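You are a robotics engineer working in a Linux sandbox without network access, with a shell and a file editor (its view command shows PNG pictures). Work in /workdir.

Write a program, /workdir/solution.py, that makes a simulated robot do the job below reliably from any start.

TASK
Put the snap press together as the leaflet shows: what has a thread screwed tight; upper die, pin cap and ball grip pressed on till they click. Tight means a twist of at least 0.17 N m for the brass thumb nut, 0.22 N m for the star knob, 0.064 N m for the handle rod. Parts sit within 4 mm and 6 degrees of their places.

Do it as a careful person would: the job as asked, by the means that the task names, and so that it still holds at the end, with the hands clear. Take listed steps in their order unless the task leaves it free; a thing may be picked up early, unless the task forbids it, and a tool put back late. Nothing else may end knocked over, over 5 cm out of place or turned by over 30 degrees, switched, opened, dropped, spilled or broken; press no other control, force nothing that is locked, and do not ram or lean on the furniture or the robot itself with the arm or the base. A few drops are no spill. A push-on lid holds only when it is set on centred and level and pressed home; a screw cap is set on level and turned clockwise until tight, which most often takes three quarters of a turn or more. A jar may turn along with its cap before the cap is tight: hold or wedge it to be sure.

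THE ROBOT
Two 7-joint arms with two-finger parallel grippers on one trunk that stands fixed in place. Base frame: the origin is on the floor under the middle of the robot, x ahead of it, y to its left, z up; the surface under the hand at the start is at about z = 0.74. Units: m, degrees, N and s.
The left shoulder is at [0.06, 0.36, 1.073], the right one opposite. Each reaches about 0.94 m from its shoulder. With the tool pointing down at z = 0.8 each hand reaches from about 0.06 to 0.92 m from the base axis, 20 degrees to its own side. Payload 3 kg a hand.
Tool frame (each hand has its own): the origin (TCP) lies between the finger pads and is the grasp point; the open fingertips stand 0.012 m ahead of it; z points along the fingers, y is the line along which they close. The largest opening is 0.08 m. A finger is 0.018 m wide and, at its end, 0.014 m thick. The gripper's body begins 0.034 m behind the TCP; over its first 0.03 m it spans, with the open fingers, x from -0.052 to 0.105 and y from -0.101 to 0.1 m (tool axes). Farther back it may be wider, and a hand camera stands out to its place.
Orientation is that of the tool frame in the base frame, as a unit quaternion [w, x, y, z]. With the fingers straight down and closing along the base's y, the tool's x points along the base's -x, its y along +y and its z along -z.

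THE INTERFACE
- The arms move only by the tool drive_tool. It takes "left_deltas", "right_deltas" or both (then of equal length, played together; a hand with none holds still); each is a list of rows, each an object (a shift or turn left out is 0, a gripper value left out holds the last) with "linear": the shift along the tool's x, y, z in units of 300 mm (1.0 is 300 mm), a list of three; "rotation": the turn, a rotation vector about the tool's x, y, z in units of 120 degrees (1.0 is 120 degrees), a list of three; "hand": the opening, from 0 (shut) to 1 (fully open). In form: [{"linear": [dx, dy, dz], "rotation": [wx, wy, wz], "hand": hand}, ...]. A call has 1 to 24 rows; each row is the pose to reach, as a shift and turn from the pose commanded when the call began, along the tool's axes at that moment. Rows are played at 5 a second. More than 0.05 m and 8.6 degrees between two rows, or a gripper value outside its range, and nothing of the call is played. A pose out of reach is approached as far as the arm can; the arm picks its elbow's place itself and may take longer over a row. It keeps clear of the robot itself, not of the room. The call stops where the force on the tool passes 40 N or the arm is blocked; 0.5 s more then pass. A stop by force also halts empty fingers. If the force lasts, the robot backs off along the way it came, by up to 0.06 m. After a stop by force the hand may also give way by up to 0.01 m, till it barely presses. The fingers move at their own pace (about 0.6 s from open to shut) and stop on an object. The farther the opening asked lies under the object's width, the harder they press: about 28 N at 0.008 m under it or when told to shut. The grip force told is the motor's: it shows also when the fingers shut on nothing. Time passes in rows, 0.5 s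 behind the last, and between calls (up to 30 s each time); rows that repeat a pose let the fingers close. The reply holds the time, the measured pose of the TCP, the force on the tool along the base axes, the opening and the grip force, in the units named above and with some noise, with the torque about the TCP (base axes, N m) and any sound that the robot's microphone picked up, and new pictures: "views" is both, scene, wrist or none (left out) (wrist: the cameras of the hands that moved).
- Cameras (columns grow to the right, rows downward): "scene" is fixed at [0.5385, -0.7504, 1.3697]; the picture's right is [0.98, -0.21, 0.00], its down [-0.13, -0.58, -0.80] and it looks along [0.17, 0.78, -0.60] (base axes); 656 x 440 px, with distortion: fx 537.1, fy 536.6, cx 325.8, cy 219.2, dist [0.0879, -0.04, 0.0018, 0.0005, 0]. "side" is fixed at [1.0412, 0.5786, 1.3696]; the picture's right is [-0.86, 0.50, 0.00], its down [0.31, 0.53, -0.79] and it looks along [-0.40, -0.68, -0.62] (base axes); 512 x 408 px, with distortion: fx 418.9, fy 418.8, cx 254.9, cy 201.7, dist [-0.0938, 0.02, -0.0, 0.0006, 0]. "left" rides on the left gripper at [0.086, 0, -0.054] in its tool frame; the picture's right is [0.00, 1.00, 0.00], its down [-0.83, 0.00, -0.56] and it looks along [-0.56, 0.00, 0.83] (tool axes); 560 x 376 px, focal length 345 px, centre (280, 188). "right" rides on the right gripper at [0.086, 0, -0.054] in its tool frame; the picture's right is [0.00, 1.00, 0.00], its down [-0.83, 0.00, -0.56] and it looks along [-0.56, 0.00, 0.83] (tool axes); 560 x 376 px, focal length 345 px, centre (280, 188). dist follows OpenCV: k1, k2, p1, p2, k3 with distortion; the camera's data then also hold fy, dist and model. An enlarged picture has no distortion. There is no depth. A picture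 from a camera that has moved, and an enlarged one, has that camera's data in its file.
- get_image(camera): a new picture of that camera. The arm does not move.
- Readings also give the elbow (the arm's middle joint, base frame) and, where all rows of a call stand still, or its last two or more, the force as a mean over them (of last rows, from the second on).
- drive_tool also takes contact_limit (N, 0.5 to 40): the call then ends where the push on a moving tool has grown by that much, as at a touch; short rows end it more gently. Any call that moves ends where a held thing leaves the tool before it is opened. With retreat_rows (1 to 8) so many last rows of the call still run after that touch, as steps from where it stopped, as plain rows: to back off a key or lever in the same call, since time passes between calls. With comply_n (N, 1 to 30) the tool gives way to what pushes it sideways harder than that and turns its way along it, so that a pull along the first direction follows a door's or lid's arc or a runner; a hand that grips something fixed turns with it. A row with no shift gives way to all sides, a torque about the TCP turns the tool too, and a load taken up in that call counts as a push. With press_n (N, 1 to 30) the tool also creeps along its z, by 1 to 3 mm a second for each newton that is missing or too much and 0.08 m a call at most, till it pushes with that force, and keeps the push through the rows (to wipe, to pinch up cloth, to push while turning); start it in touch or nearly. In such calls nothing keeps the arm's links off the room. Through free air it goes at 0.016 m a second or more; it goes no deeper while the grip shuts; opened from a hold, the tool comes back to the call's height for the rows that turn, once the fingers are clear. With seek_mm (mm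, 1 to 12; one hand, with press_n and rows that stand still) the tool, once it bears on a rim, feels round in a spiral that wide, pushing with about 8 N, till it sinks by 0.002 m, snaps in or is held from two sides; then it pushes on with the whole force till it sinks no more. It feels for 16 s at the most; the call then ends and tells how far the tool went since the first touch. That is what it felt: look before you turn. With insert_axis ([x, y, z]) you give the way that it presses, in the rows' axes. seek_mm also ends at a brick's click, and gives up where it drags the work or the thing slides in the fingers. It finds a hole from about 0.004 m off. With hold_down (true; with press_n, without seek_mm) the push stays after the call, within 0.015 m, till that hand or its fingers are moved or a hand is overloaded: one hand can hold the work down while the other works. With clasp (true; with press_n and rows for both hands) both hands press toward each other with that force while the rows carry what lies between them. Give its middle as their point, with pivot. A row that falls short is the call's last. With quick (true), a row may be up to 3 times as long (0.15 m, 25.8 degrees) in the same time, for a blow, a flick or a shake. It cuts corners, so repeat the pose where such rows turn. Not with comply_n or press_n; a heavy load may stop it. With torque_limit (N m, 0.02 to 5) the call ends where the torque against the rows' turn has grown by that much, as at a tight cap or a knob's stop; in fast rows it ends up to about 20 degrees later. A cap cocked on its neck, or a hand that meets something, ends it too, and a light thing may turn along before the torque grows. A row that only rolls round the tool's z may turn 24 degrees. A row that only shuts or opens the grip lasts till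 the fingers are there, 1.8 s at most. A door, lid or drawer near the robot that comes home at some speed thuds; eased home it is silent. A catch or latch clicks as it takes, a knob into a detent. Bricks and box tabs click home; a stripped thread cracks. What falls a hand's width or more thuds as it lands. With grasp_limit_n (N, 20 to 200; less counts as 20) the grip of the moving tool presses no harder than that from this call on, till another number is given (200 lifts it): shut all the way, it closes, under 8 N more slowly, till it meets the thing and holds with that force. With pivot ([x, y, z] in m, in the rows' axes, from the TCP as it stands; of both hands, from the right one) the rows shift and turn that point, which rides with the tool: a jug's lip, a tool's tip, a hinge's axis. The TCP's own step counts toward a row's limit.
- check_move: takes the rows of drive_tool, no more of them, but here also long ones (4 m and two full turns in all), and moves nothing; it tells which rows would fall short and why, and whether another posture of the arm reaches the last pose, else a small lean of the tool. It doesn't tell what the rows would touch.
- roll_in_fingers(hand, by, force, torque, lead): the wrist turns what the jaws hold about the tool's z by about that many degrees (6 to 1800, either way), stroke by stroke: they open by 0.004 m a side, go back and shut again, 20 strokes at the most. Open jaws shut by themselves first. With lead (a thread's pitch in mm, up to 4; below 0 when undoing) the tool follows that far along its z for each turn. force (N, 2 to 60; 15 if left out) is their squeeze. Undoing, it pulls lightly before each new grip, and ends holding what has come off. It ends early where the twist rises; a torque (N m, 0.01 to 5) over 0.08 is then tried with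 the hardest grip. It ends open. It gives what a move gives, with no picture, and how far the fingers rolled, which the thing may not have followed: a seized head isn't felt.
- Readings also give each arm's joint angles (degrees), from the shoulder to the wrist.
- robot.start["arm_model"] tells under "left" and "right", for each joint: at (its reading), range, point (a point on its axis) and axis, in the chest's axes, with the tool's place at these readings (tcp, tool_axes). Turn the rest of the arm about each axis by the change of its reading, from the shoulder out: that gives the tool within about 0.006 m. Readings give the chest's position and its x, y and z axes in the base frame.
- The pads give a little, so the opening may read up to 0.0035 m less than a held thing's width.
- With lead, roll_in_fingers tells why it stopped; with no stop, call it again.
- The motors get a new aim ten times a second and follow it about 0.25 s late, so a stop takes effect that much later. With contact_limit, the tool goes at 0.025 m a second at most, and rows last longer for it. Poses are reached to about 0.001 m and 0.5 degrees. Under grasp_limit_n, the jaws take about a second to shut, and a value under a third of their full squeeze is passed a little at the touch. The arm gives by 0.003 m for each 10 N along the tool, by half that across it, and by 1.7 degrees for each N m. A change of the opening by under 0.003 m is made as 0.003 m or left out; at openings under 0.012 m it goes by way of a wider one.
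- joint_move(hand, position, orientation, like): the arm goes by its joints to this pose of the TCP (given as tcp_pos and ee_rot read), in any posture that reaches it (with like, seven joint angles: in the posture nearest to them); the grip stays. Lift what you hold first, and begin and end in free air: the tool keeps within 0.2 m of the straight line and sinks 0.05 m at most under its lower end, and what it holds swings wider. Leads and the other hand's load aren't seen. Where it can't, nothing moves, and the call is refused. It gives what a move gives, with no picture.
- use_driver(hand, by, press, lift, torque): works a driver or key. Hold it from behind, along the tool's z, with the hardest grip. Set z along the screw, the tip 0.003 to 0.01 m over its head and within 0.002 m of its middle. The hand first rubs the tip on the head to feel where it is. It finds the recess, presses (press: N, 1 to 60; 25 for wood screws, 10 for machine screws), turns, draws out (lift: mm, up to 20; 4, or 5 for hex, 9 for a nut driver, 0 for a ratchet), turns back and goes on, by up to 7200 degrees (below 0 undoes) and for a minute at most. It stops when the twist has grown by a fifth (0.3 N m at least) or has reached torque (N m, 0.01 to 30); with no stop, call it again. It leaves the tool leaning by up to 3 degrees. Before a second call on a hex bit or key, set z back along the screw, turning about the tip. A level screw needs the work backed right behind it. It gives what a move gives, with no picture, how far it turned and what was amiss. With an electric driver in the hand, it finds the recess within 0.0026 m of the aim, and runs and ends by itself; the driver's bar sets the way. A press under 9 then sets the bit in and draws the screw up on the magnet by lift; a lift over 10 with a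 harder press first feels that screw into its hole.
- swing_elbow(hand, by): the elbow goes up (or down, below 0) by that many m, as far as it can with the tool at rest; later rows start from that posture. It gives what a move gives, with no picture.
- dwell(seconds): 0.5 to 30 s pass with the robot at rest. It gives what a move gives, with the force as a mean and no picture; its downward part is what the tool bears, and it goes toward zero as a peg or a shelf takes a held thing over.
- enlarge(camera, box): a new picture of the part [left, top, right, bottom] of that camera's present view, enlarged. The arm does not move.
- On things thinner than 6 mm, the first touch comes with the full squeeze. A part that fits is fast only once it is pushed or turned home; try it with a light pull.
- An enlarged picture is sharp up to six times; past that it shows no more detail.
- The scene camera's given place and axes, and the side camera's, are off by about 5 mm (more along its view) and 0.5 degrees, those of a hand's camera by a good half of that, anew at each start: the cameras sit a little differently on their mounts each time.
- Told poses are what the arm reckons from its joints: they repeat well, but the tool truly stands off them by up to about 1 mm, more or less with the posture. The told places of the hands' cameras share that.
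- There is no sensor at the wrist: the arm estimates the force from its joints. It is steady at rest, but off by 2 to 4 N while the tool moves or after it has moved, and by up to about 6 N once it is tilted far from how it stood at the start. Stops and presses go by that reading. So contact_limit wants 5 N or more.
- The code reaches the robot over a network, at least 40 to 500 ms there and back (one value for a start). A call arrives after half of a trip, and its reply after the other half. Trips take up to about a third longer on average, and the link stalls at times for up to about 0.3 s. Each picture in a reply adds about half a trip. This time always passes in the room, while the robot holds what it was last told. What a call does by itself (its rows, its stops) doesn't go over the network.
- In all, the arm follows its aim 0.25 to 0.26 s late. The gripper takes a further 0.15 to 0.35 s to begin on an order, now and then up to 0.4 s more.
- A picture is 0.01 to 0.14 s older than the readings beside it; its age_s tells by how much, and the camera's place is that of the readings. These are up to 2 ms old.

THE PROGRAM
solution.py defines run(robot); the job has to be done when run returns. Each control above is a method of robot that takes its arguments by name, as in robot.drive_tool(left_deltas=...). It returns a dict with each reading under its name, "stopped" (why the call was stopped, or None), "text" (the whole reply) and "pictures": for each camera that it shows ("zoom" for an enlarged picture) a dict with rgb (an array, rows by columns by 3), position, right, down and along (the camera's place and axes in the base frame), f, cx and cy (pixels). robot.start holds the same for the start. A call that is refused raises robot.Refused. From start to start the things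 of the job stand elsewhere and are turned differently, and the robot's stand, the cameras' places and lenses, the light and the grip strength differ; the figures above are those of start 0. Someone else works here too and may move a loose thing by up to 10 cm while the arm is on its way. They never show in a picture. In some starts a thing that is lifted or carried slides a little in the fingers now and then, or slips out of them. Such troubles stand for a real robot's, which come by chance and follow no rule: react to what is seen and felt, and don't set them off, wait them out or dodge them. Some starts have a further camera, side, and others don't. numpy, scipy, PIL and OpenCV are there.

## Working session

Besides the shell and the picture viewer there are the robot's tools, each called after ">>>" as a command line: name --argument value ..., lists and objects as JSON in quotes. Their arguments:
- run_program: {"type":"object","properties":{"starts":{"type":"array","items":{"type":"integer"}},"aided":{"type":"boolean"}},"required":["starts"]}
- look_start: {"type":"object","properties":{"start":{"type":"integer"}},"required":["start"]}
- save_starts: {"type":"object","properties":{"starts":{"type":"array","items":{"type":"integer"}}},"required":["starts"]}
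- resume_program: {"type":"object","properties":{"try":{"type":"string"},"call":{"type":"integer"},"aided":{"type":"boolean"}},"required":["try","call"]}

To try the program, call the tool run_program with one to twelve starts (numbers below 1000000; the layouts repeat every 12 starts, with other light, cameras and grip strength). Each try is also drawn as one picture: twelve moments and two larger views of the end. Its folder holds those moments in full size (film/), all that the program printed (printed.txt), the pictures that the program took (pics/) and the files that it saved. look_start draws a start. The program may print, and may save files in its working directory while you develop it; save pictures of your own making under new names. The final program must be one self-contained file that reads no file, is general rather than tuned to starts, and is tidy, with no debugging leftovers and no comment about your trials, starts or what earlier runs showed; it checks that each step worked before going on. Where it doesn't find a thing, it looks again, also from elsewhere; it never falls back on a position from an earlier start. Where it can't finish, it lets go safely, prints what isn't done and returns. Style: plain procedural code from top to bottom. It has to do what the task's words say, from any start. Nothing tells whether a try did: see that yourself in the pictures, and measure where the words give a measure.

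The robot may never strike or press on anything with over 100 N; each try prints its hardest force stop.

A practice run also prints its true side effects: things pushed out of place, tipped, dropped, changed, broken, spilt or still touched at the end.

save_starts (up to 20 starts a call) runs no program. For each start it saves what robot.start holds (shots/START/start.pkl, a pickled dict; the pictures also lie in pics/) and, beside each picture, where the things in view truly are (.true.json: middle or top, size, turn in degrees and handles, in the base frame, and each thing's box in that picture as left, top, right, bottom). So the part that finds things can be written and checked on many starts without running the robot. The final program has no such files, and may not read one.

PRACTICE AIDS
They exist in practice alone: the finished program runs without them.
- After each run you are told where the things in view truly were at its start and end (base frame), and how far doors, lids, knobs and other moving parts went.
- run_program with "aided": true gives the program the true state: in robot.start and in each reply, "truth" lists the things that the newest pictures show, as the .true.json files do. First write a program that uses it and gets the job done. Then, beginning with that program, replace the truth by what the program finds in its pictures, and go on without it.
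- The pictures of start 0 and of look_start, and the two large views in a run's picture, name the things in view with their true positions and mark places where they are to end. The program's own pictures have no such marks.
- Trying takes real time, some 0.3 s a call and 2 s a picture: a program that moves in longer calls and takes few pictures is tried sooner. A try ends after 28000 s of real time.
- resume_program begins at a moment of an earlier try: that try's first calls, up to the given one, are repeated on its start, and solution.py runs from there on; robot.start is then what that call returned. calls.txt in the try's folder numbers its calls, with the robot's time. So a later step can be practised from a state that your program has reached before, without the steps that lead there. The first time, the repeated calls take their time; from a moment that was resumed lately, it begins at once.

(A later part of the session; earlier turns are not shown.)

```bash
cd /workdir && cat src/e_find.py src/f_plan.py
```

```text
# ---------------------------------------------------------------- finding things

POSES = {}          # name -> where the thing was last seen or put
FITTED = ["base"]   # what belongs to the press by now
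LARGE = ("leaflet", "base", "rack", "head", "fence")


def bodies(*but):
    """Every known thing but the named ones, as (shape, pose)."""
    held = {arm.holds: arm.pose @ arm.grip for arm in ARMS.values() if arm.holds}
    return [(SHAPES[name], pose) for name, pose in {**POSES, **held}.items() if name not in but]


def calibrate(hand, views):
    """Finds how the camera sits on its mount from where its own fingers show."""
    sights = [(SimpleNamespace(**{**vars(view), "blockers": []}), view.tool, fingers(np.eye(4), view.width), [])
              for view in views if view.hand == hand]
    MOUNT[hand] = np.eye(4)
    fits = [fit(sights, shift(*(depth * CAMERA[:3, 2])), [2.5, 2.5, 2.5, 0.25, 0.08, 0.25], pivot=(0, 0, 0))
            for depth in (-12, -6, 0, 6, 12)]
    error, seen = max(fits, key=lambda found: found[1])
    if seen < 0.5:
        raise Trouble(f"the {hand} camera does not show its fingers")
    MOUNT[hand] = inv(CAMERA) @ inv(error) @ CAMERA


def match_cameras(views):
    """Turns each camera a little about its fingers, until both see the large things in the same places."""
    names = [name for name in LARGE[1:] if name in POSES]
    for hand in HANDS:
        sights = [(view, view.tool, [(SHAPES[name], inv(view.tool) @ POSES[name]) for name in names], [])
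                  for view in views if view.hand == hand]
        error, _ = fit(sights, np.eye(4), [0.02, 0.02, 0.02, 0.3, 0.3, 0.03], pivot=(0, 0, 0))
        MOUNT[hand] = inv(CAMERA) @ inv(placed(error, 0)) @ CAMERA @ MOUNT[hand]


def tone_maps(view):
    """How well each pixel suits each material, judged against the table's colour."""
    colour = np.log(cv2.GaussianBlur(view.image, (0, 0), 1) + 8)
    warm = colour[..., 0] - colour[..., 2]
    colour -= np.median(colour[warm > np.percentile(warm, 40)], axis=0)
    light, red, blue = colour.mean(2), colour[..., 0] - colour[..., 1], colour[..., 2] - colour[..., 1]
    grey, glare = ramp(np.minimum(-red, blue), 0.04, 0.12), ramp(light, 0.4, 0.65)
    maps = {"green": ramp(-red - np.abs(blue), 0.12, 0.28) * (1 - glare), "red": ramp(red, 0.25, 0.5),
            "wood": ramp(-blue, 0.02, 0.1), "paper": grey * ramp(light, -0.2, 0.2),
            "table": ramp(np.maximum(abs(red), abs(blue - 0.03) + 0.03), 0.16, 0.09)}
    maps["brass"] = np.maximum(ramp(-blue, 0.12, 0.4), 0.6 * glare)
    plain = (1 - maps["green"]) * (1 - maps["red"]) * ramp(blue, -0.35, -0.15)
    edgy = ramp(cv2.GaussianBlur(norm(view.field), (0, 0), 3), 0.15, 0.5)
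    maps["steel"] = plain * np.maximum(grey, 0.7 * edgy) * ramp(light, -1.2, -0.7)
    maps["black"] = plain * np.maximum(ramp(-light, 0.45, 0.9), grey * ramp(light, 1.2, -0.5))
    return maps


def uncovered(view, covering):
    """1 where the picture shows none of the bodies."""
    mask = np.ones(view.image.shape[:2], np.float32)
    for shape, pose in covering:
        for corners in shape.corners:
            points = apply(pose, corners)
            if apply(inv(view.told), points)[:, 2].min() > 20:
                cv2.fillConvexPoly(mask, cv2.convexHull(project(view, points).round().astype(np.int32)), 0)
    return cv2.erode(mask, np.ones((5, 5)))


def probes(name, rest):
    """Points inside a thing that rests in this pose, and points on the table round it."""
    shape = SHAPES[name]
    corners = apply(rest, np.vstack(shape.corners))
    cloud = np.random.default_rng(0).uniform(corners.min(0) - (16, 16, 0), corners.max(0) + (16, 16, 0), (20000, 3))
    depth, count = depth_outside(shape, apply(inv(rest), cloud)), int(30 + shape.radius / 2)
    return cloud[depth < 0][:count], cloud[(depth > 8) & (depth < 16) & (cloud[:, 2] < 10)][:30]


def tone_share(tone, spots, views):
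    """For each row of points, the share that has this tone, of those that are in sight."""
    layers = (np.dstack([view.tones[tone] * view.free, view.free]).astype(np.float32) for view in views)
    suits, count = sum(sample(layer, project(view, spots)).mean(1) for view, layer in zip(views, layers)).T
    return suits / (count + 0.25)


def members_of(name):
    """The thing's shape, and for the rack those of the parts that still stand in it."""
    standing = [(SHAPES[part], RACKED[part]) for part in JOB.in_rack if name == "rack"]
    return [(SHAPES[name], np.eye(4))] + standing


def candidates(name, rest, views):
    """The likeliest poses of a thing that rests that way up on the table, each with its merit."""
    shape, clouds = SHAPES[name], probes(name, rest)

    def tone_score(yaw, positions):
        inside, around = (positions[:, None] + apply(turn(z=yaw), cloud) for cloud in clouds)
        return tone_share(shape.tones[0], inside, views) * (0.2 + 0.8 * tone_share("table", around, views))

    ends = (0, 180) if name in ("rack", "lever") else (0,)      # these look much the same either way round
    period = PERIODS.get(name, 1) / len(ends)
    step = np.clip(shape.radius / 6, 4, 16)
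    grid = np.mgrid[450:1100:step, -520:560:step, JOB.table:JOB.table + 1].reshape(3, -1).T
    core = (grid + (0, 0, min(apply(rest, shape.corners[0])[:, 2].mean(), 20)))[:, None]
    hint = np.concatenate([tone_share(shape.tones[0], part, views) for part in np.array_split(core, 4)])
    grid = grid[np.argsort(-hint)[:np.clip((hint > 0.2).sum(), 1, 2500)]]
    yaws = np.arange(0, period, 15.0) if name != "leaflet" else np.arange(-42.0, 43, 6)
    scores = np.array([tone_score(yaw, grid) for yaw in yaws])
    members = [(member, rest @ local) for member, local in members_of(name)]
    sights = [(view, np.eye(4), members, bodies(name)) for view in views]
    found, floor = [], max(0.1, 0.3 * scores.max())
    while len(found) < len(ends) * (4 if name in LARGE else 6) and scores.max() > floor:
        k, spot = np.unravel_index(scores.argmax(), scores.shape)
        alike = (abs(wrap(yaws - yaws[k], period)) < 50)[:, None]
        scores[alike & (norm(grid - grid[spot]) < max(15, 0.5 * shape.radius))] = 0
        rough, _ = fit(sights, shift(*grid[spot]) @ turn(z=yaws[k]), [step, step, 1, 0, 0, 9 * (period > 1)])
        for end in ends:
            pose, seen = fit(sights, rough @ turn(z=end), [step / 2, step / 2, 1.5, 0, 0, 3 * (period > 1)])
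            tone = tone_score(yaw_of(pose), pose[None, :3, 3])[0]
            found.append((seen * tone ** (0.2 if name == "rack" else 0.5), name, placed(pose, [*pose[:2, 3], JOB.table]) @ rest))
    return found


def detect(names, views):
    """Finds the named things, large and clear ones first; where several claim a spot, the best fit gets it."""
    for view in views:
        view.tones = tone_maps(view)
    for batch, least in [([name], 0.38 if name == "rack" else 0.25) for name in LARGE] + [(names, 0.45), (names, 0.38), (names, 0.3)]:
        for view in views:
            view.free = uncovered(view, view.blockers + bodies())
        claims = [claim for name in batch if name in names and name not in {*POSES, *JOB.in_rack}
                  for claim in candidates(name, LAID_OUT[name], views)]
        for merit, name, pose in sorted(claims, key=lambda claim: -claim[0]):
            core = apply(pose, SHAPES[name].corners[0].mean(0))
            taken = any(depth_outside(shape, apply(inv(other), core)) < 6 for shape, other in bodies())
            note("claim", name, round(merit, 2), pose[:2, 3], round(yaw_of(pose)), taken)
            if name not in POSES and merit > least and not taken:
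                POSES[name] = pose
                POSES.update({part: pose @ RACKED[part] for part in JOB.in_rack if name == "rack"})


# ---------------------------------------------------------------- planning moves

def posture(hand, tool, lift=0.5):
    """The mm of reach to spare, the wrist's bend, its roll from the middle of its range, and the forearm's pose.

    The arm picks its elbow's place itself, so the forearm's slope is only known as a share, lift, of the steepest.
    """
    along, flange = tool[:3, 2], apply(tool, -207 * Z)
    back = unit(ARMS[hand].shoulder - flange)
    for _ in range(2):
        wrist = flange + 88 * unit(back - along * (back @ along))
        span, line = norm(ARMS[hand].shoulder - wrist), unit(ARMS[hand].shoulder - wrist)
        slope = lift * (0.2 + np.arccos(min(1, (span ** 2 + 393 ** 2 - 327 ** 2) / (2 * span * 393))))
        back = np.cos(slope) * line + np.sin(slope) * unit(Z - line * line[2])
    x, y, z = -back @ tool[:3, :3]
    hinge = SIDE[hand] * unit(tool[:3, :3] @ (-y, x, 0))
    forearm = shift(*wrist)
    forearm[:3, :3] = np.c_[np.cross(hinge, back), hinge, back]
    level = unit(np.cross(Z, back))
    bend = np.arccos(z) if along @ np.cross(back, level) < 0 else np.arcsin(abs(along @ level))    # it cannot bend up
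    return 718 - span, np.degrees(bend), wrap(np.degrees(np.arctan2(-SIDE[hand] * y, -x)) + 45), forearm


def strain(hand, *tools):
    """How awkward the worst of these poses is for the arm; infinite where one is out of reach."""
    spare, bend, roll = np.array([posture(hand, tool)[:3] for tool in tools]).T
    spare, bend, roll = spare.min(), bend.min(), abs(roll).max()
    if spare < 0 or bend < 10 or roll > 152:
        return np.inf
    flange = min(apply(tool, -207 * Z)[2] for tool in tools) - JOB.table
    return (40 * ramp(spare, 22, 0) + 30 * ramp(bend, 35, 10) + 15 * ramp(roll, 115, 152) + roll / 40
            + 60 * ramp(flange, 105, 50))


def hand_at(tool, opening):
    return [(HAND, tool), *fingers(tool, opening)]


def room(mine, things, limit):
    """How far these bodies are from the things and from the table, up to a limit."""
    lowest = min((shape.feelers @ pose[2, :3]).min() + pose[2, 3] for shape, pose in mine)
    return gap(mine, things, min(limit, lowest - JOB.table))


def elbow_room(hand, tool, things):
    return room([(FOREARM, posture(hand, tool, lift)[3]) for lift in (0.2, 0.8)], things, 35)


def crowding(hand, tool, way, opening, things):
    """The cost of what is near the arm at that pose and on its straight way out; infinite if they touch."""
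    least = 9.0
    for distance in dict.fromkeys([0, *np.linspace(min(8, norm(way)), norm(way), 2 + int(norm(way) / 15))]):
        mine = hand_at(shift(*(unit(way) * distance)) @ tool, opening)
        nearest = min(room(mine[:1], things, least + 2) - 2, room(mine[1:], things, least))
        if nearest < (1.5 if distance else 0.6):
            return np.inf
        least = min(least, nearest if distance else least)
    forearm = elbow_room(hand, tool, things)
    return 25 * ramp(least, 6, 1.5) + 5 * ramp(least, 9, 6) + (60 * ramp(forearm, 35, 10) if forearm > 12 else np.inf)


def sweep(hand, start, goal):
    """Poses from start to goal, with the wrist on a straight line and rolling the way that its joint allows."""
    tip = rotvec(swing(start[:3, 2], goal[:3, 2]))
    twist = rotvec(inv(turn(*tip) @ start) @ goal)[2]
    ends = [apply(pose, -207 * Z) for pose in (start, goal)]
    routes = []
    for roll in twist, twist - np.copysign(360, twist):
        count = int(max(abs(roll) / 16, norm(tip) / 8, norm(ends[1] - ends[0]) / 40)) + 1
        routes.append([placed(turn(*(tip * s)) @ start @ turn(z=roll * s), ends[0] + (ends[1] - ends[0]) * s)
                       @ shift(z=207) for s in np.linspace(0, 1, count + 1)])
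    return min(routes, key=lambda route: max(155, *(abs(posture(hand, pose)[2]) for pose in route)))


def reachable(hand, route):
    picks = np.unique(np.linspace(0, len(route) - 1, 24).round().astype(int))
    reply = JOB.robot.check_move(**{hand + "_deltas": as_rows(hand, [route[k] for k in picks])})
    note("check", reply["text"][:400])
    return "fall short" not in reply["text"]


def route_to(hand, goal, opening):
    """The lowest way that keeps the hand and its load clear of everything; it ends before any overhang."""
    arm, other = ARMS[hand], ARMS[OTHER[hand]]
    things = bodies(arm.holds) + hand_at(other.pose, other.width)

    def clearance(tool, limit=22):
        load = [(SHAPES[arm.holds], tool @ arm.grip)] if arm.holds else []
        return room(hand_at(tool, max(opening, arm.width)) + load + [(FOREARM, posture(hand, tool)[3])], things, limit)

    def in_the_open(tool):
        back = -unit(tool[:3, 2] * (1, 1, 0))
        for distance, least in (0, 1), (35, 9), (50, 9), (70, 9), (100, 5):
            out = shift(*(back * distance)) @ tool
            if all(clearance(shift(z=rise) @ out, least) >= least for rise in range(6, 100, 6)):
                return out
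        return tool

    ends = in_the_open(arm.aim), in_the_open(goal)
    needed, heights = min(map(clearance, ends)) - 1, [end[2, 3] for end in ends]
    for height in [min(heights), *np.arange(max(heights), JOB.table + 520, 30)]:
        start, end = (shift(z=max(0, height - end[2, 3])) @ end for end in ends)
        route = sweep(hand, start, end)
        bends = [posture(hand, pose)[1] for pose in route]
        if min(bends) < min(bends[0], bends[-1], 25) - 5:      # the wrist can only change sides by hanging down
            hanging = shift(*apply(route[len(route) // 2], -150 * Z)[:2], height) @ DOWN
            route = sweep(hand, start, hanging) + sweep(hand, hanging, end)[1:]
        between = route[1:-1] + [blend(a, b, 0.5) for a, b in zip(route, route[1:])]
        if all(clearance(pose) > (needed if len(route) < 3 else 20) for pose in between):
            return [ends[0], *route, ends[1]]
    raise Trouble(f"the {hand} hand has no clear way")


def travel(hand, goal, way=(0, 0, 0), opening=None):
    """Takes the hand to where it hovers, that way off its goal."""
    arm, route = ARMS[hand], route_to(hand, shift(*way) @ goal, opening or 0)
    if not reachable(hand, route + [goal]):
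        raise Trouble(f"the {hand} arm cannot follow its way")
    reply = move(hand, *route, opening=opening, rest=1)
    note("travel", hand, arm.pose[:3, 3] - route[-1][:3, 3], reply[hand + "_joint angles"])
    if not reply["stopped"] and norm(arm.pose[:3, 3] - route[-1][:3, 3]) > 1.5:
        reply = move(hand, route[-1], rest=2)
        note("travel again", arm.pose[:3, 3] - route[-1][:3, 3])
    if reply["stopped"] or norm(arm.pose[:3, 3] - route[-1][:3, 3]) > 4 + arm.doubt:
        raise Trouble(f"the {hand} arm did not get where it was sent")
    settle(hand)


def park(hand):
    spot = shift(480, 450 * SIDE[hand], JOB.table + 310) @ DOWN
    if norm(ARMS[hand].aim[:3, 3] - spot[:3, 3]) > 20:
        travel(hand, spot)


def cheapest(options, extra_cost):
    """Of (cost, option) pairs, the one that is cheapest with its extra cost, which takes long to work out."""
    best = np.inf, None
    for cost, option in sorted(options, key=lambda pair: pair[0]):
        if cost >= best[0]:
            break
        best = min(best, (cost + extra_cost(option), option), key=lambda pair: pair[0])
    return best


# ---------------------------------------------------------------- planning grips

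# Where each part goes: what carries it, its pose on that, and how far it goes in.
SEATS = {
    "holder": ("base", shift(RAM_X, 0, 20.5), 10.3),
    "lower die": ("holder", shift(z=12.6), 9),
    "fence": ("base", shift(STUD_X, 0, 19.8), 21.8),
    "first nut": ("base", shift(STUD_X, STUD_Y, 29.7), 11.9),
    "second nut": ("base", shift(STUD_X, -STUD_Y, 29.7), 11.9),
    "spacer": ("base", shift(COLUMN_X, 0, 64.8), 91),
    "head": ("base", shift(HEAD_X, 0, 99.8), 56),
    "collar": ("base", shift(COLUMN_X, 0, 134.8), 21),
    "knob": ("base", shift(COLUMN_X, 0, 142.7), 13),
    "spring": ("head", shift(RAM_X - HEAD_X, 0, 34.8), 4),
    "ram": ("head", shift(RAM_X - HEAD_X, 0, -10.8), 70),
    "upper die": ("ram", shift(z=10) @ turn(y=180), 10),
    "lever": ("head", shift(PIVOT_X - LEVER_HOLE_X, 0, PIVOT_Z - 12), 24.5),
    "pin": ("head", shift(PIVOT_X, -28, PIVOT_Z) @ turn(x=-90), 46),
    "cap": ("pin", shift(z=9) @ turn(y=180), 9),
    "rod": ("lever", shift(LEVER_STUD_X, 0, 24), 12),
    "ball": ("rod", shift(z=64.8), 12),
}
THREADS = {"first nut": (6.0, 0.17), "second nut": (6.0, 0.17), "knob": (5.0, 0.22), "rod": (7.0, 0.064)}  # turns, N m
STEADIED = ("upper die", "cap")
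PROUD = {"first nut": 6, "second nut": 6, "knob": 6, "rod": 8.5, "spacer": 27}     # short of the seat when first let go

# Where each part may be gripped: the middle of the pads in the part's frame, the width there, the part's turn
# under a hand that closes along its y, and where the hand comes from (0 is the part's top, 180 its foot).
HOLDS = {
    "holder": [((0, 0, 22.7), 30, 0, 0)],
    "lower die": [((0, 0, 20.2), 17, 0, 0)],
    "fence": [((0, y, 10.7), 21.8, 90, 0) for y in (-34, 34)],
    "first nut": [((0, 0, 12.7), 24.7, 0, 0)],
    "second nut": [((0, 0, 12.7), 24.7, 0, 0)],
    "spacer": [((0, 0, 35), 28, 0, 0)],
    "head": [((-6, 0, 80), 35.9, yaw, 0) for yaw in (0, 180)],
    "collar": [((0, 0, 10.5), 33, 0, 0)],
    "knob": [((0, 0, 21.5), 32.5, 0, 0)],
    "spring": [((0, 0, 22), 22.8, 0, 0)],
    "ram": [((0, 0, 79.5), 25, 0, 0), ((0, 0, 24), 16, 0, 180)],
    "upper die": [((0, 0, 21.5), 13, 0, 0), ((0, 0, -0.7), 7, 0, 180), ((-3, 0, 20), 13, 0, -90)],
    "lever": [((-8, 0, 15), 16, yaw, 0) for yaw in (0, 180)],
    "pin": [((0, 0, 56.5), 16, 0, 0), ((0, 0, 35), 8, 0, 90), ((0, 0, 35), 8, 0, -90)],
    "cap": [((0, 0, 13.5), 16, 0, 0)],
    "rod": [((0, 0, 55), 14, 0, 0)],
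    "ball": [((0, 0, 13.3), 32, 0, 0)],
}
LOOSE_HOLDS = {"spacer": [((0, 0, 31), 39, yaw, 0) for yaw in (30, 45, 60)]}    # only to bring a part nearer
LEANS = (0, 7, -7, 14, -14, 21, -21, 30, -30, 40, 50, 58)
UP = 48.0 * Z


def spins(name, pose, step=15):
    """The poses that the part's symmetry makes the same as this one."""
    return [pose @ turn(z=spin) for spin in range(0, 360, KEYED.get(name, step))]


@functools.cache
def grips_on(name):
    """Every grip on a part: its cost, the part's pose in the tool, the spot and width held, and if it is firm."""
    grips = []
    for hold, lean, short in itertools.product(HOLDS[name] + LOOSE_HOLDS.get(name, []), LEANS, (0, 5)):
        spot, width, yaw, side = hold
        corner = 4.7 * (np.cos(np.radians(lean)) + abs(np.sin(np.radians(lean))) - 1) * (name != "ball")
        pads = shift(short * np.sign(lean), 0, corner) @ turn(y=lean) @ DOWN
        pose = shift(z=PAD_MIDDLE) @ inv(shift(*spot) @ turn(z=yaw) @ turn(y=side) @ pads)
        firm = hold in HOLDS[name] and not short
        if (lean >= 30 or not short) and gap(hand_at(np.eye(4), width + 8), [(SHAPES[name], pose)], 1) >= 1:
            grips.append(SimpleNamespace(cost=0.8 * abs(lean) + 15 * (not firm), pose=pose, spot=spot, width=width,
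                                         firm=firm, lean=lean))
    return grips


def seat_of(name, proud=True):
    """Where the part is first let go, or else where it ends, and the way from there out to where it hovers."""
    carrier, local, depth = SEATS[name]
    short = PROUD.get(name, 0) * proud
    seat = POSES[carrier] @ local @ shift(z=short)
    return seat, seat[:3, 2] * (depth - short + (2.5 if name == "upper die" else 7))


def best_pose(hand, name, grip, pose, way, step=15, avoid=()):
    """The cost and the best pose of a tool that has this grip on the part at that pose."""
    others, shape = bodies(name) + list(avoid), SHAPES[name]
    marks = apply(pose, shape.middle + np.outer((-0.3, 0, 0.45), (0, 0, shape.high[2] - shape.low[2])))

    def extra_cost(tool):
        cost = crowding(hand, tool, way, grip.width + (9 if way is UP else 5), others)
        return cost if cost == np.inf else cost + 8 * hidden(marks, apply(tool, CAMERA[:3, 3]) + way, others).sum()

    tools = [spun @ inv(grip.pose) for spun in spins(name, pose, step)]
    return cheapest([(strain(hand, tool, shift(*way) @ tool), tool) for tool in tools], extra_cost)


def best_stroke(hand, name, grip):
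    """The cost, the tool's first pose and the length of the best clockwise stroke that screws the part on."""
    seat, way = seat_of(name, proud=False)
    others = bodies(name)
    tools = [seat @ turn(z=-spin) @ inv(grip.pose) for spin in range(0, 360, 10)]
    costs = np.array([strain(hand, tool, shift(*way) @ tool) for tool in tools])
    costs += [cost < np.inf and crowding(hand, tool, way / 3, grip.width + 8, others) for cost, tool in zip(costs, tools)]
    cost, first, stroke = min((np.roll(costs, -first)[:stroke // 10 + 1].max() + 3000 / stroke, first, stroke)
                              for first in range(36) for stroke in range(30, 221, 10))
    return cost, shift(*(unit(way) * PROUD[name])) @ tools[first], stroke


def best_hold(hand, name):
    """The grip, the tool's pose and the way out for holding a part that sits in the press by its head."""
    pose, way = POSES[name], 35 * POSES[name][:3, 2]
    options = [(grip.cost, grip) for grip in grips_on(name) if grip.firm and grip.spot == HOLDS[name][0][0]]
    _, grip = cheapest(options, lambda option: best_pose(hand, name, option, pose, way)[0])
    return grip, grip and best_pose(hand, name, grip, pose, way)[1], way


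def helpers(name):
    """For each hand that can fit the part, the bodies of the other hand where that has to steady what takes it."""
    if name not in STEADIED:
        return {hand: [] for hand in HANDS}
    holds = {hand: best_hold(OTHER[hand], SEATS[name][0]) for hand in HANDS}
    return {hand: hand_at(tool, grip.width + 9) for hand, (grip, tool, _) in holds.items() if grip}


def best_seating(hand, name, grip, helper, step=15):
    if hand not in helper:
        return np.inf, None
    if name in THREADS:
        return best_stroke(hand, name, grip)[:2]
    return best_pose(hand, name, grip, *seat_of(name), step, helper[hand])


def best_meeting(giver, held, grip):
    """The cost and both tools' poses for passing a part in the air, from the grip it is held in to a new one."""
    taker, options = OTHER[giver], []
    for spin in range(0, 360, 90):
        relative = held.pose @ turn(z=spin + wrap(yaw_of(inv(held.pose) @ turn(z=90)), 90)) @ inv(grip.pose)
        if relative[2, 2] < 0.3:
            across = swing(unit(relative[:3, 2] - Z), SIDE[giver] * Y)
            for pitch in range(0, 360, 15):
                tool = shift(560, 0, JOB.table + 240) @ turn(y=pitch) @ across
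                cost = strain(giver, tool) + strain(taker, tool @ relative) + 10 * tool[2, 2] + 10
                options.append((cost if tool[2, 2] < 0.2 else np.inf, (tool, tool @ relative)))

    def extra_cost(tools):
        return (crowding(giver, tools[0], -20 * tools[0][:3, 2], held.width + 6, hand_at(tools[1], grip.width))
                + crowding(taker, tools[1], -20 * tools[1][:3, 2], grip.width + 9, hand_at(tools[0], held.width)))

    return cheapest(options, extra_cost)


def free_spots(name):
    """Poses on bare table: some near the part that one arm reaches with ease, and some that both arms reach."""
    grid = np.mgrid[570:860:20, -440:441:20, JOB.table:JOB.table + 1].reshape(3, -1).T
    space = np.min([depth_outside(shape, apply(inv(pose), grid + 6 * Z)) for shape, pose in bodies(name)], axis=0)
    space -= norm(SHAPES[name].high[:2])
    nearer, farther = np.sort([norm(grid[:, :2] - arm.shoulder[:2]) for arm in ARMS.values()], axis=0)
    cost = np.where(space < 25, np.inf, norm(grid - POSES[name][:3, 3]) + 8 * np.maximum(0, 80 - space))
    spots = []
    for span in nearer, farther, nearer, farther:
        spots.append(shift(*grid[(cost + 5 * np.maximum(0, span - 740)).argmin()]))
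        cost[norm(grid - spots[-1][:3, 3]) < 90] += 1000
    return spots


def present_grip(hand):
    arm = ARMS[hand]
    return SimpleNamespace(pose=arm.grip, width=arm.width + 1, firm=True, cost=0, lean=None)


def plan_fetch(name):
    """The cheapest chain of stages, (hand, grip) or (None, pose on the table), that takes a part to its seat."""
    holding = [(hand, present_grip(hand)) for hand in HANDS if ARMS[hand].holds == name]
    held, helper = list(itertools.product(HANDS, grips_on(name))), helpers(name)
    stands = [] if name in RACKED else [LAID_OUT[name]]
    rests = [(None, spot @ turn(z=yaw) @ stand) for spot in free_spots(name) for stand in stands
             for yaw in range(0, KEYED.get(name, 1), 15)]

    def link_cost(stage, following):
        if following is None:
            return best_seating(stage[0], name, stage[1], helper)[0]
        if stage[0] and following[0]:
            return best_meeting(*stage, following[1])[0]
        (hand, grip), (_, pose) = (stage, following) if stage[0] else (following, stage)
        return best_pose(hand, name, grip, pose, UP)[0]

    order, done = itertools.count(), set()
    queue = [(0.0, next(order), holding or [(None, POSES[name])], True)]
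    while queue:
        cost, _, chain, priced = heapq.heappop(queue)
        if id(chain[-1]) in done or cost == np.inf:
            continue
        if not priced:      # links take long to price, so that waits until they come up
            heapq.heappush(queue, (cost + link_cost(*chain[-2:]), next(order), chain, True))
        elif chain[-1] is None:
            note("PLAN", name, cost, [(s[0], s[1].lean, s[1].width, s[1].firm) if s[0] else s[1][:2, 3] for s in chain[:-1]])
            return chain[1:-1]
        else:
            done.add(id(chain[-1]))
            hand, grip = chain[-1]
            links = [(stage[1].cost + 70 * bool(hand), stage) for stage in held if stage[0] != hand]
            if hand:
                links += [(40 + k / len(rests), rest) for k, rest in enumerate(rests)] + [(0, None)] * grip.firm
            for extra, stage in links:
                heapq.heappush(queue, (cost + extra, next(order), chain + [stage], False))
    raise Trouble(f"there is no way to carry the {name}")
```

```bash
cd /workdir && cat src/g_work.py dev/hooks.py dev/build.sh dev/log.sh
```

```text
# ---------------------------------------------------------------- handling parts

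def bounds(name, pose, margin):
    shape = SHAPES[name]
    return apply(pose, box(*np.c_[shape.low - margin, shape.high + margin]))


def close_in(hand, goal, way, distances):
    """Nears a pose against the way in steps."""
    for distance in distances:
        reply = move(hand, shift(*(unit(way) * distance)) @ goal, pace=12)
        note("close_in", distance, ARMS[hand].pose[:3, 3] - ARMS[hand].aim[:3, 3], rotvec(ARMS[hand].pose @ inv(goal)), ARMS[hand].force)
        if reply["stopped"]:
            raise Trouble(f"the {hand} hand was stopped on its way in")
        settle(hand)


def set_opening(hand, opening, **options):
    return move(hand, ARMS[hand].aim, opening=opening, **options)


def grasp(hand, name, grip, tool, way):
    """Goes in to the tool's pose and shuts the hand on the part, which the pads centre and square."""
    arm = ARMS[hand]
    close_in(hand, tool, way, (30, 0))
    set_opening(hand, 0)
    note("gripped", arm.width, grip.width, arm.force)
    if not -4 < arm.width - grip.width < 2:
        raise Trouble(f"the grip on the {name} failed")
    arm.holds, arm.grip = name, shift(*((inv(arm.pose) @ tool)[:3, 3] * (1, 0, 1))) @ grip.pose


def take(hand, name, grip):
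    """Looks closely at a loose part, grips it and lifts it."""
    tool = best_pose(hand, name, grip, POSES[name], UP)[1]
    if tool is None:
        raise Trouble(f"the {name} cannot be gripped as planned")
    park(OTHER[hand])
    travel(hand, tool, UP, opening=grip.width + 9)
    view = photograph(hand, bounds(name, POSES[name], 7))
    sights = [(view, np.eye(4), members_of(name), bodies(name))]
    pose, seen = fit(sights, POSES[name], [3, 3, 0.3, 0, 0, 4 * (name in PERIODS)])
    note("take", name, seen, six(pose), six(pose) - six(POSES[name]))
    if seen < 0.35:
        raise Trouble(f"the {name} is not where it was")
    tool, POSES[name] = pose @ inv(POSES[name]) @ tool, pose
    grasp(hand, name, grip, tool, UP)
    if name in JOB.in_rack:
        JOB.in_rack.remove(name)
    move(hand, shift(*UP) @ ARMS[hand].aim, pace=15)
    note("lifted", ARMS[hand].width, ARMS[hand].force)


def look_at_grip(hand, views=None):
    arm = ARMS[hand]
    views = views or [photograph(hand, bounds(arm.holds, arm.pose @ arm.grip, 4))]
    sights = [(view, arm.pose, members_of(arm.holds), bodies(arm.holds)) for view in views]
    grip, seen = fit(sights, arm.grip, [1, 0.2, 1, 0.2, 2, 0.2], pivot=PAD_MIDDLE * Z)
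    note("grip", seen, six(grip @ inv(arm.grip)))
    if seen < 0.3:
        raise Trouble(f"the {arm.holds} does not show in the hand")
    arm.grip = grip
    return views


def let_go(hand, way):
    arm = ARMS[hand]
    if arm.holds not in FITTED:
        POSES[arm.holds] = arm.pose @ arm.grip
    arm.holds = None
    set_opening(hand, arm.width + 6.4)
    move(hand, shift(*way) @ arm.aim, pace=15, rest=1)
    note("let go", arm.pose[:3, 3] - arm.aim[:3, 3])
    settle(hand)


def hand_over(giver, grip):
    """Passes the held part to the other hand, which takes it in that grip."""
    arm, taker = ARMS[giver], OTHER[giver]
    name = arm.holds
    tools = best_meeting(giver, present_grip(giver), grip)[1]
    if tools is None:
        raise Trouble(f"the {name} cannot be passed on as it is held")
    on_part = inv(tools[0] @ arm.grip) @ tools[1]
    way = -45 * tools[1][:3, 2]
    travel(giver, tools[0])
    travel(taker, tools[1], way, opening=grip.width + 9)
    own = look_at_grip(giver)[0]
    part = bounds(name, arm.pose @ arm.grip, 4)
    view = photograph(taker, np.vstack([part, apply(arm.pose, box((-12, 12), (-32, 32), (-20, 14)))]))
    view.blockers = view.blockers[:2]
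    members = [(SHAPES[name], arm.grip), *fingers(np.eye(4), arm.width)]
    there, seen = fit([(view, np.eye(4), members, [])], arm.pose, [1.5, 1.5, 1.5, 0.3, 0.3, 0.3])
    note("meeting", seen, six(inv(arm.pose) @ there))
    view.blockers += fingers(there, arm.width)
    sights = [(own, arm.pose, members_of(name), []), (view, there, members_of(name), [])]
    held, seen = fit(sights, arm.grip, [1, 0.2, 1, 0.2, 1, 0.2], pivot=PAD_MIDDLE * Z)
    note("both", seen, six(held @ inv(arm.grip)))
    grasp(taker, name, grip, there @ held @ on_part, way)
    let_go(giver, -60 * arm.aim[:3, 2])
    move(giver, shift(y=130 * SIDE[giver]) @ arm.aim)


def carried_by(name):
    """The fitted part and all that it carries."""
    return [name] + [part for child in FITTED[1:] if SEATS[child][0] == name for part in carried_by(child)]


def carriers_of(name):
    """What carries the part, from the base on."""
    return [] if name == "base" else carriers_of(SEATS[name][0]) + [SEATS[name][0]]


def look_at_press(hand, spot, name):
    """Updates the press's pose from pictures that show the spot and the part; gives the pictures."""
    arm = ARMS[hand]
    near = np.vstack([spot + box((-16, 16), (-16, 16), (-12, 5)),
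                      bounds(name, arm.pose @ arm.grip if arm.holds else POSES[name], 3)])
    views = [photograph(hand), photograph(hand, near)]
    for carrier in carriers_of(name):
        parts = carried_by(carrier)
        spread = [2, 2, 1, 0.1, 0.1, 0.6] if carrier == "base" else [0.7, 0.7, 0.3, 0, 0, 0.5]
        members = [(SHAPES[part], POSES[part]) for part in parts]
        change, seen = fit([(view, np.eye(4), members, bodies(*parts)) for view in views], np.eye(4), spread, pivot=spot)
        note("press", carrier, seen, apply(change, spot) - spot, rotvec(change))
        if seen > 0.3:
            level = shift(*apply(change, spot)) @ turn(z=yaw_of(change)) @ shift(*-spot)
            POSES.update({part: level @ POSES[part] for part in parts})
        elif carrier == "base":
            raise Trouble("the press is not where it was")
    return views


def aligned(name, seat, pose):
    """Of the seat's turns that suit the part, the one nearest to the pose."""
    spin = yaw_of(inv(seat) @ pose)
    return seat @ turn(z=spin - (wrap(spin, KEYED[name]) if name in KEYED else 0))


def take_hold(hand, name):
    """Grips a part that sits in the press by its head; gives the way out."""
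    pose, (grip, tool, way) = POSES[name], best_hold(hand, name)
    if grip is None:
        raise Trouble(f"the {name} cannot be held in its place")
    note("hold", name, grip.lean, tool[:3, 2], tool[:3, 0])
    travel(hand, tool, way, opening=grip.width + 9)
    look_at_press(hand, apply(pose, grip.spot), name)
    grasp(hand, name, grip, POSES[name] @ inv(pose) @ tool, way)
    return way


def line_up(hand):
    """Brings the held part before its seat; gives the tool's pose for when it is home, and the way out."""
    arm = ARMS[hand]
    name = arm.holds
    seat, way = seat_of(name)
    cost, tool = best_seating(hand, name, present_grip(hand), helpers(name), 5)
    if cost == np.inf:
        raise Trouble(f"the {name} cannot be put in place as it is held")
    note("seating", name, tool[:3, 2], tool[:3, 0])
    travel(hand, tool, way)
    if name in STEADIED:
        take_hold(OTHER[hand], SEATS[name][0])
    depth = SEATS[name][2] - PROUD.get(name, 0)
    mouth = apply(seat, (COLUMN_X - HEAD_X) * X * (name == "head") + depth * Z)
    look_at_grip(hand, look_at_press(hand, mouth, name))
    seat, way = seat_of(name)
    home = aligned(name, seat, arm.pose @ arm.grip) @ inv(arm.grip)
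    close_in(hand, home, way, (norm(way), depth + 2))
    return home, way


def short_of(hand, home, way):
    return (ARMS[hand].pose[:3, 3] - home[:3, 3]) @ unit(way)


def advance(hand, way, distance, pace, limit):
    return move(hand, shift(*(-unit(way) * distance)) @ ARMS[hand].aim, pace=pace, contact_limit=limit)


def slide_home(hand, home, way, end=-3.0, slack=2.5):
    """Slides the held part in against the way; where it catches, it is tried a little to each side."""
    arm, start = ARMS[hand], ARMS[hand].aim
    sideways = unit(np.cross(home[:3, 1], way))
    for a, b in (0, 0), (1, 0), (-1, 0), (0, 1), (0, -1):
        if a or b:
            move(hand, shift(*(1.3 * a * sideways + b * home[:3, 1])) @ start, pace=5, rest=1)
        for stop_at, pace in (short_of(hand, home, way) - 5, 1.2), (max(3, end), 3.5), (end, 1.0):
            if short_of(hand, home, way) > stop_at + 0.5:
                reply = advance(hand, way, short_of(hand, home, way) - stop_at, pace, 7)
                note("slide", arm.pose[:3, 3] - home[:3, 3], arm.force)
                if reply["stopped"]:
                    break
        if short_of(hand, home, way) < slack:
            return
    raise Trouble(f"the {arm.holds} does not go in")


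def check_seated(hand, name):
    views = look_at_press(hand, apply(POSES[name], SHAPES[name].middle), name)
    seat = aligned(name, seat_of(name, proud=False)[0], POSES[name])
    sights = [(view, np.eye(4), members_of(name), bodies(name)) for view in views]
    pose, seen = fit(sights, seat, [1, 1, 1, 0.5, 0.5, 2 * (name in PERIODS)])
    note("SEATED", name, seen, six(inv(seat) @ pose))
    POSES[name] = seat
    if name not in FITTED:
        FITTED.append(name)


def set_down(hand, pose):
    tool = best_pose(hand, ARMS[hand].holds, present_grip(hand), pose, UP, 5)[1]
    if tool is None:
        raise Trouble(f"the {ARMS[hand].holds} cannot be set down as it is held")
    travel(hand, tool, UP)
    close_in(hand, tool, UP, [4])
    advance(hand, UP, 6, 1.0, 6)
    let_go(hand, UP)


def fetch(name):
    """Gets the part into a hand in a grip that suits its seat; gives that hand."""
    holder = next((hand for hand in HANDS if ARMS[hand].holds == name), None)
    for hand, target in plan_fetch(name):
        if not hand:
            set_down(holder, target)
        elif holder:
            hand_over(holder, target)
        else:
            take(hand, name, target)
        holder = hand
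    return holder


def screw_tight(hand):
    """Screws on the held part stroke by stroke, until the fingers slip on it and its twist is felt."""
    arm = ARMS[hand]
    name, opening = arm.holds, arm.width + 8
    turns, twist = THREADS[name]
    stroke = best_stroke(hand, name, present_grip(hand))[2]
    seat = aligned(name, seat_of(name)[0], arm.pose @ arm.grip)
    arm.holds = None

    def tool(spin, turned):
        return seat @ shift(z=-PROUD[name] * min(1, turned / 360 / turns)) @ turn(z=-spin) @ inv(arm.grip)

    def twist_felt():
        play({hand: [tool(0, turned)] * 2}, [opening] * 2)
        reply = play({hand: [tool(spin, turned) for spin in (0, 4, 8, 12)]}, [0] * 4, torque_limit=1.1 * twist)
        set_opening(hand, opening)
        return bool(reply["stopped"])

    arc = np.linspace(0, stroke, 2 + stroke // 21)
    for turned in range(0, int(360 * (turns + 4)), stroke):
        rows = [tool(spin, turned + spin) for spin in arc] + [tool(spin, turned + stroke) for spin in arc[::-1]]
        reply = play({hand: rows}, [0] * len(arc) + [opening] * len(arc), quick=True)
        note("~~stroke", turned, arm.pose[:3, 3] - arm.aim[:3, 3], TRUTH(reply, name))
        if reply["stopped"]:
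            raise Trouble(f"the hand was stopped while it turned the {name}")
        if turned > 360 * turns and all(twist_felt() for _ in range(3)):
            note("tight", name, stroke, turned)
            POSES[name] = seat @ shift(z=-PROUD[name])
            move(hand, shift(*UP) @ arm.aim, pace=15, rest=1)
            settle(hand)
            return
    raise Trouble(f"the {name} does not get tight")


def press_home(hand, home, way):
    arm = ARMS[hand]
    JOB.heard = ""
    slide_home(hand, home, way, end=1, slack=6)
    shares = {hand: -0.5, OTHER[hand]: 0.5} if ARMS[OTHER[hand]].holds else {hand: -0.7}
    starts = {pusher: ARMS[pusher].aim for pusher in shares}
    for depth in np.arange(1.5, 22, 1.5):
        reply = move_both({pusher: [shift(*(unit(way) * depth * shares[pusher])) @ starts[pusher]] for pusher in shares})
        note("PRESS", depth, arm.pose[:3, 3] - home[:3, 3], arm.force, ARMS[OTHER[hand]].force, TRUTH(reply, arm.holds))
        if "snap" in JOB.heard or reply["stopped"] or arm.force @ unit(way) > 30:
            break
    move_both({pusher: [starts[pusher]] for pusher in shares}, pace=3)
    note("eased", arm.pose[:3, 3] - home[:3, 3], arm.force)


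def put_on(name):
    hand = fetch(name)
    home, way = line_up(hand)
    if name in ("upper die", "cap", "ball"):
        press_home(hand, home, way)
    else:
        slide_home(hand, home, way)
    if name in THREADS:
        screw_tight(hand)
    elif name == "upper die":
        let_go(hand, -45 * unit(home[:3, 2] * (1, 1, 0)) - 5 * Z)
    else:
        let_go(hand, unit(way) * np.clip(norm(way), 35, 70))
    if ARMS[OTHER[hand]].holds:
        let_go(OTHER[hand], -35 * unit(way))
        park(OTHER[hand])
    check_seated(hand, name)


def first_look():
    views = [view_of(hand, JOB.robot.start["pictures"][hand]) for hand in HANDS]
    for left, right in ((690, 320, 18), (640, -20, 10)), ((640, 110, 10), (680, -230, 18)):
        move_both({hand: [shift(x, y, JOB.table + 330) @ turn(y=lean) @ DOWN]
                   for hand, (x, y, lean) in zip(HANDS, (left, right))}, rest=1)
        views += [photograph(hand) for hand in HANDS]
    for hand in HANDS:
        calibrate(hand, views)
    detect(["base"], views)
    match_cameras(views)
    POSES.clear()
    detect(list(SHAPES), views)


# ---- development hooks
import pickle, time, traceback, os
np.set_printoptions(precision=2, suppress=True, linewidth=200)
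_N = SimpleNamespace(pic=0, call=0, t=0.0)
def six(T): return np.r_[T[:3, 3], rotvec(T)]
def _f(a):
    if isinstance(a, (float, np.floating)): return '%.2f' % a
    if isinstance(a, (tuple, list)): return '(' + ' '.join(map(_f, a)) + ')'
    return str(a)
def note(*a):
    open('log.txt', 'a').write('%d|%.0f ' % (_N.call, _N.t) + ' '.join(map(_f, a)) + '\n')
_view_of = view_of
def view_of(hand, picture):
    v = _view_of(hand, picture)
    _N.pic += 1
    o = ARMS[OTHER[hand]]
    v.name = 'p%03d' % _N.pic
    pickle.dump(dict(hand=hand, told=v.told, f=v.f, centre=v.centre, width=v.width, other=(o.pose, o.width), mount=dict(MOUNT),
                     png=cv2.imencode('.png', v.image.astype(np.uint8)[:, :, ::-1])[1]), open(v.name + '.view', 'wb'))
    note('pic', v.name, hand)
    return v
_fit = fit
_FITS = []
def _key(shape): return next((n for n, s in {**SHAPES, 'FINGER': FINGER, 'HAND': HAND}.items() if s is shape), None)
def fit(sights, pose, spread, *a, **k):
    r = _fit(sights, pose, spread, *a, **k)
    who = traceback.extract_stack()[-2].name
    if who not in ('candidates', 'calibrate', 'match_cameras'):
        _FITS.append(dict(who=who, call=_N.call, sights=[(v.name, fr, [(_key(s), p) for s, p in m], [(_key(s), p) for s, p in o]) for v, fr, m, o in sights],
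                          pose=pose, spread=spread, a=a, k=k, result=r))
    return r
def extra(r):
    return ' | '.join(l for l in r['text'].split('\n') if l and not l.startswith(('left_', 'right_', 'chest', 'time_s')) and 'joints allow' not in l)
class Spy:
    def __init__(s, robot): s.r = robot; s.start = robot.start; s.Refused = robot.Refused
    def __getattr__(s, n):
        def call(**k):
            _N.call += 1
            r = getattr(s.r, n)(**k)
            _N.t = r.get('time_s', _N.t); _N.last = r
            if n not in ('get_image', 'enlarge', 'check_move') and extra(r): note('  >', n, {a: b for a, b in k.items() if 'deltas' not in a and 'axis' not in a}, extra(r)[:400])
            return r
        return call
def save(tag):
    pickle.dump(_FITS, open('fits.pkl', 'wb'))
    st = dict(POSES=POSES, FITTED=FITTED, MOUNT=MOUNT, ARMS=ARMS, JOB={k: v for k, v in vars(JOB).items() if k != 'robot'}, call=_N.call, pic=_N.pic)
    pickle.dump(st, open('state_%s.pkl' % tag.replace(' ', '_'), 'wb')); note('STATE', tag)
def restore(robot, st):
    JOB.robot = robot; POSES.update(st['POSES']); FITTED[:] = st['FITTED']; MOUNT.update(st['MOUNT']); ARMS.update(st['ARMS'])
    vars(JOB).update(st['JOB']); _N.call = st['call']; _N.pic = st['pic']; read(robot.start)
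STATE = None
def run(robot):
    robot = Spy(robot)
    try:
        if STATE: restore(robot, pickle.loads(STATE))
        work(robot)
    except Exception:
        note(traceback.format_exc()); print(traceback.format_exc()[-80:])
    save('end')
_TN={'press base':'base','die holder':'holder','cupped lower die':'lower die','cloth fence':'fence','square spacer':'spacer','press head':'head','clamp collar':'collar','return spring':'spring','press ram':'ram','lever block':'lever','pivot pin':'pin','brass thumb nut':'nut','star knob':'knob','brass upper die':'upper die','pin cap':'cap'}
def TRUTH(r,name):
    return [(np.array(t['centre'])*1000,t['yaw'],t['tilt']) for t in r.get('truth',[]) if name.endswith(_TN.get(t['name'],'?'))]
#!/bin/bash
# build.sh experiment.py [state.pkl]
cd /workdir; cat src/*.py dev/hooks.py $1 > solution.py
if [ -n "$2" ]; then python3 -c "
import pickle,sys
b=open('$2','rb').read(); print('resume at call',pickle.loads(b)['call'],file=sys.stderr); print('STATE =',repr(b))" >> solution.py; fi
python3 -m py_compile solution.py
#!/bin/bash
# log.sh run [from call] [extra grep -v pattern]
awk -F'|' -v a=${2:-0} '!($1+0>0) || $1+0>=a' /workdir/runs/$1*/log.txt | grep -v -e claim -e ' pic ' -e 'in reach' -e '~~' -e "${3:-zzzz}" | sed 's/; the commanded pose.*//; s/the force on the tool changed by as much as was asked/touch/' | cut -c1-230
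```

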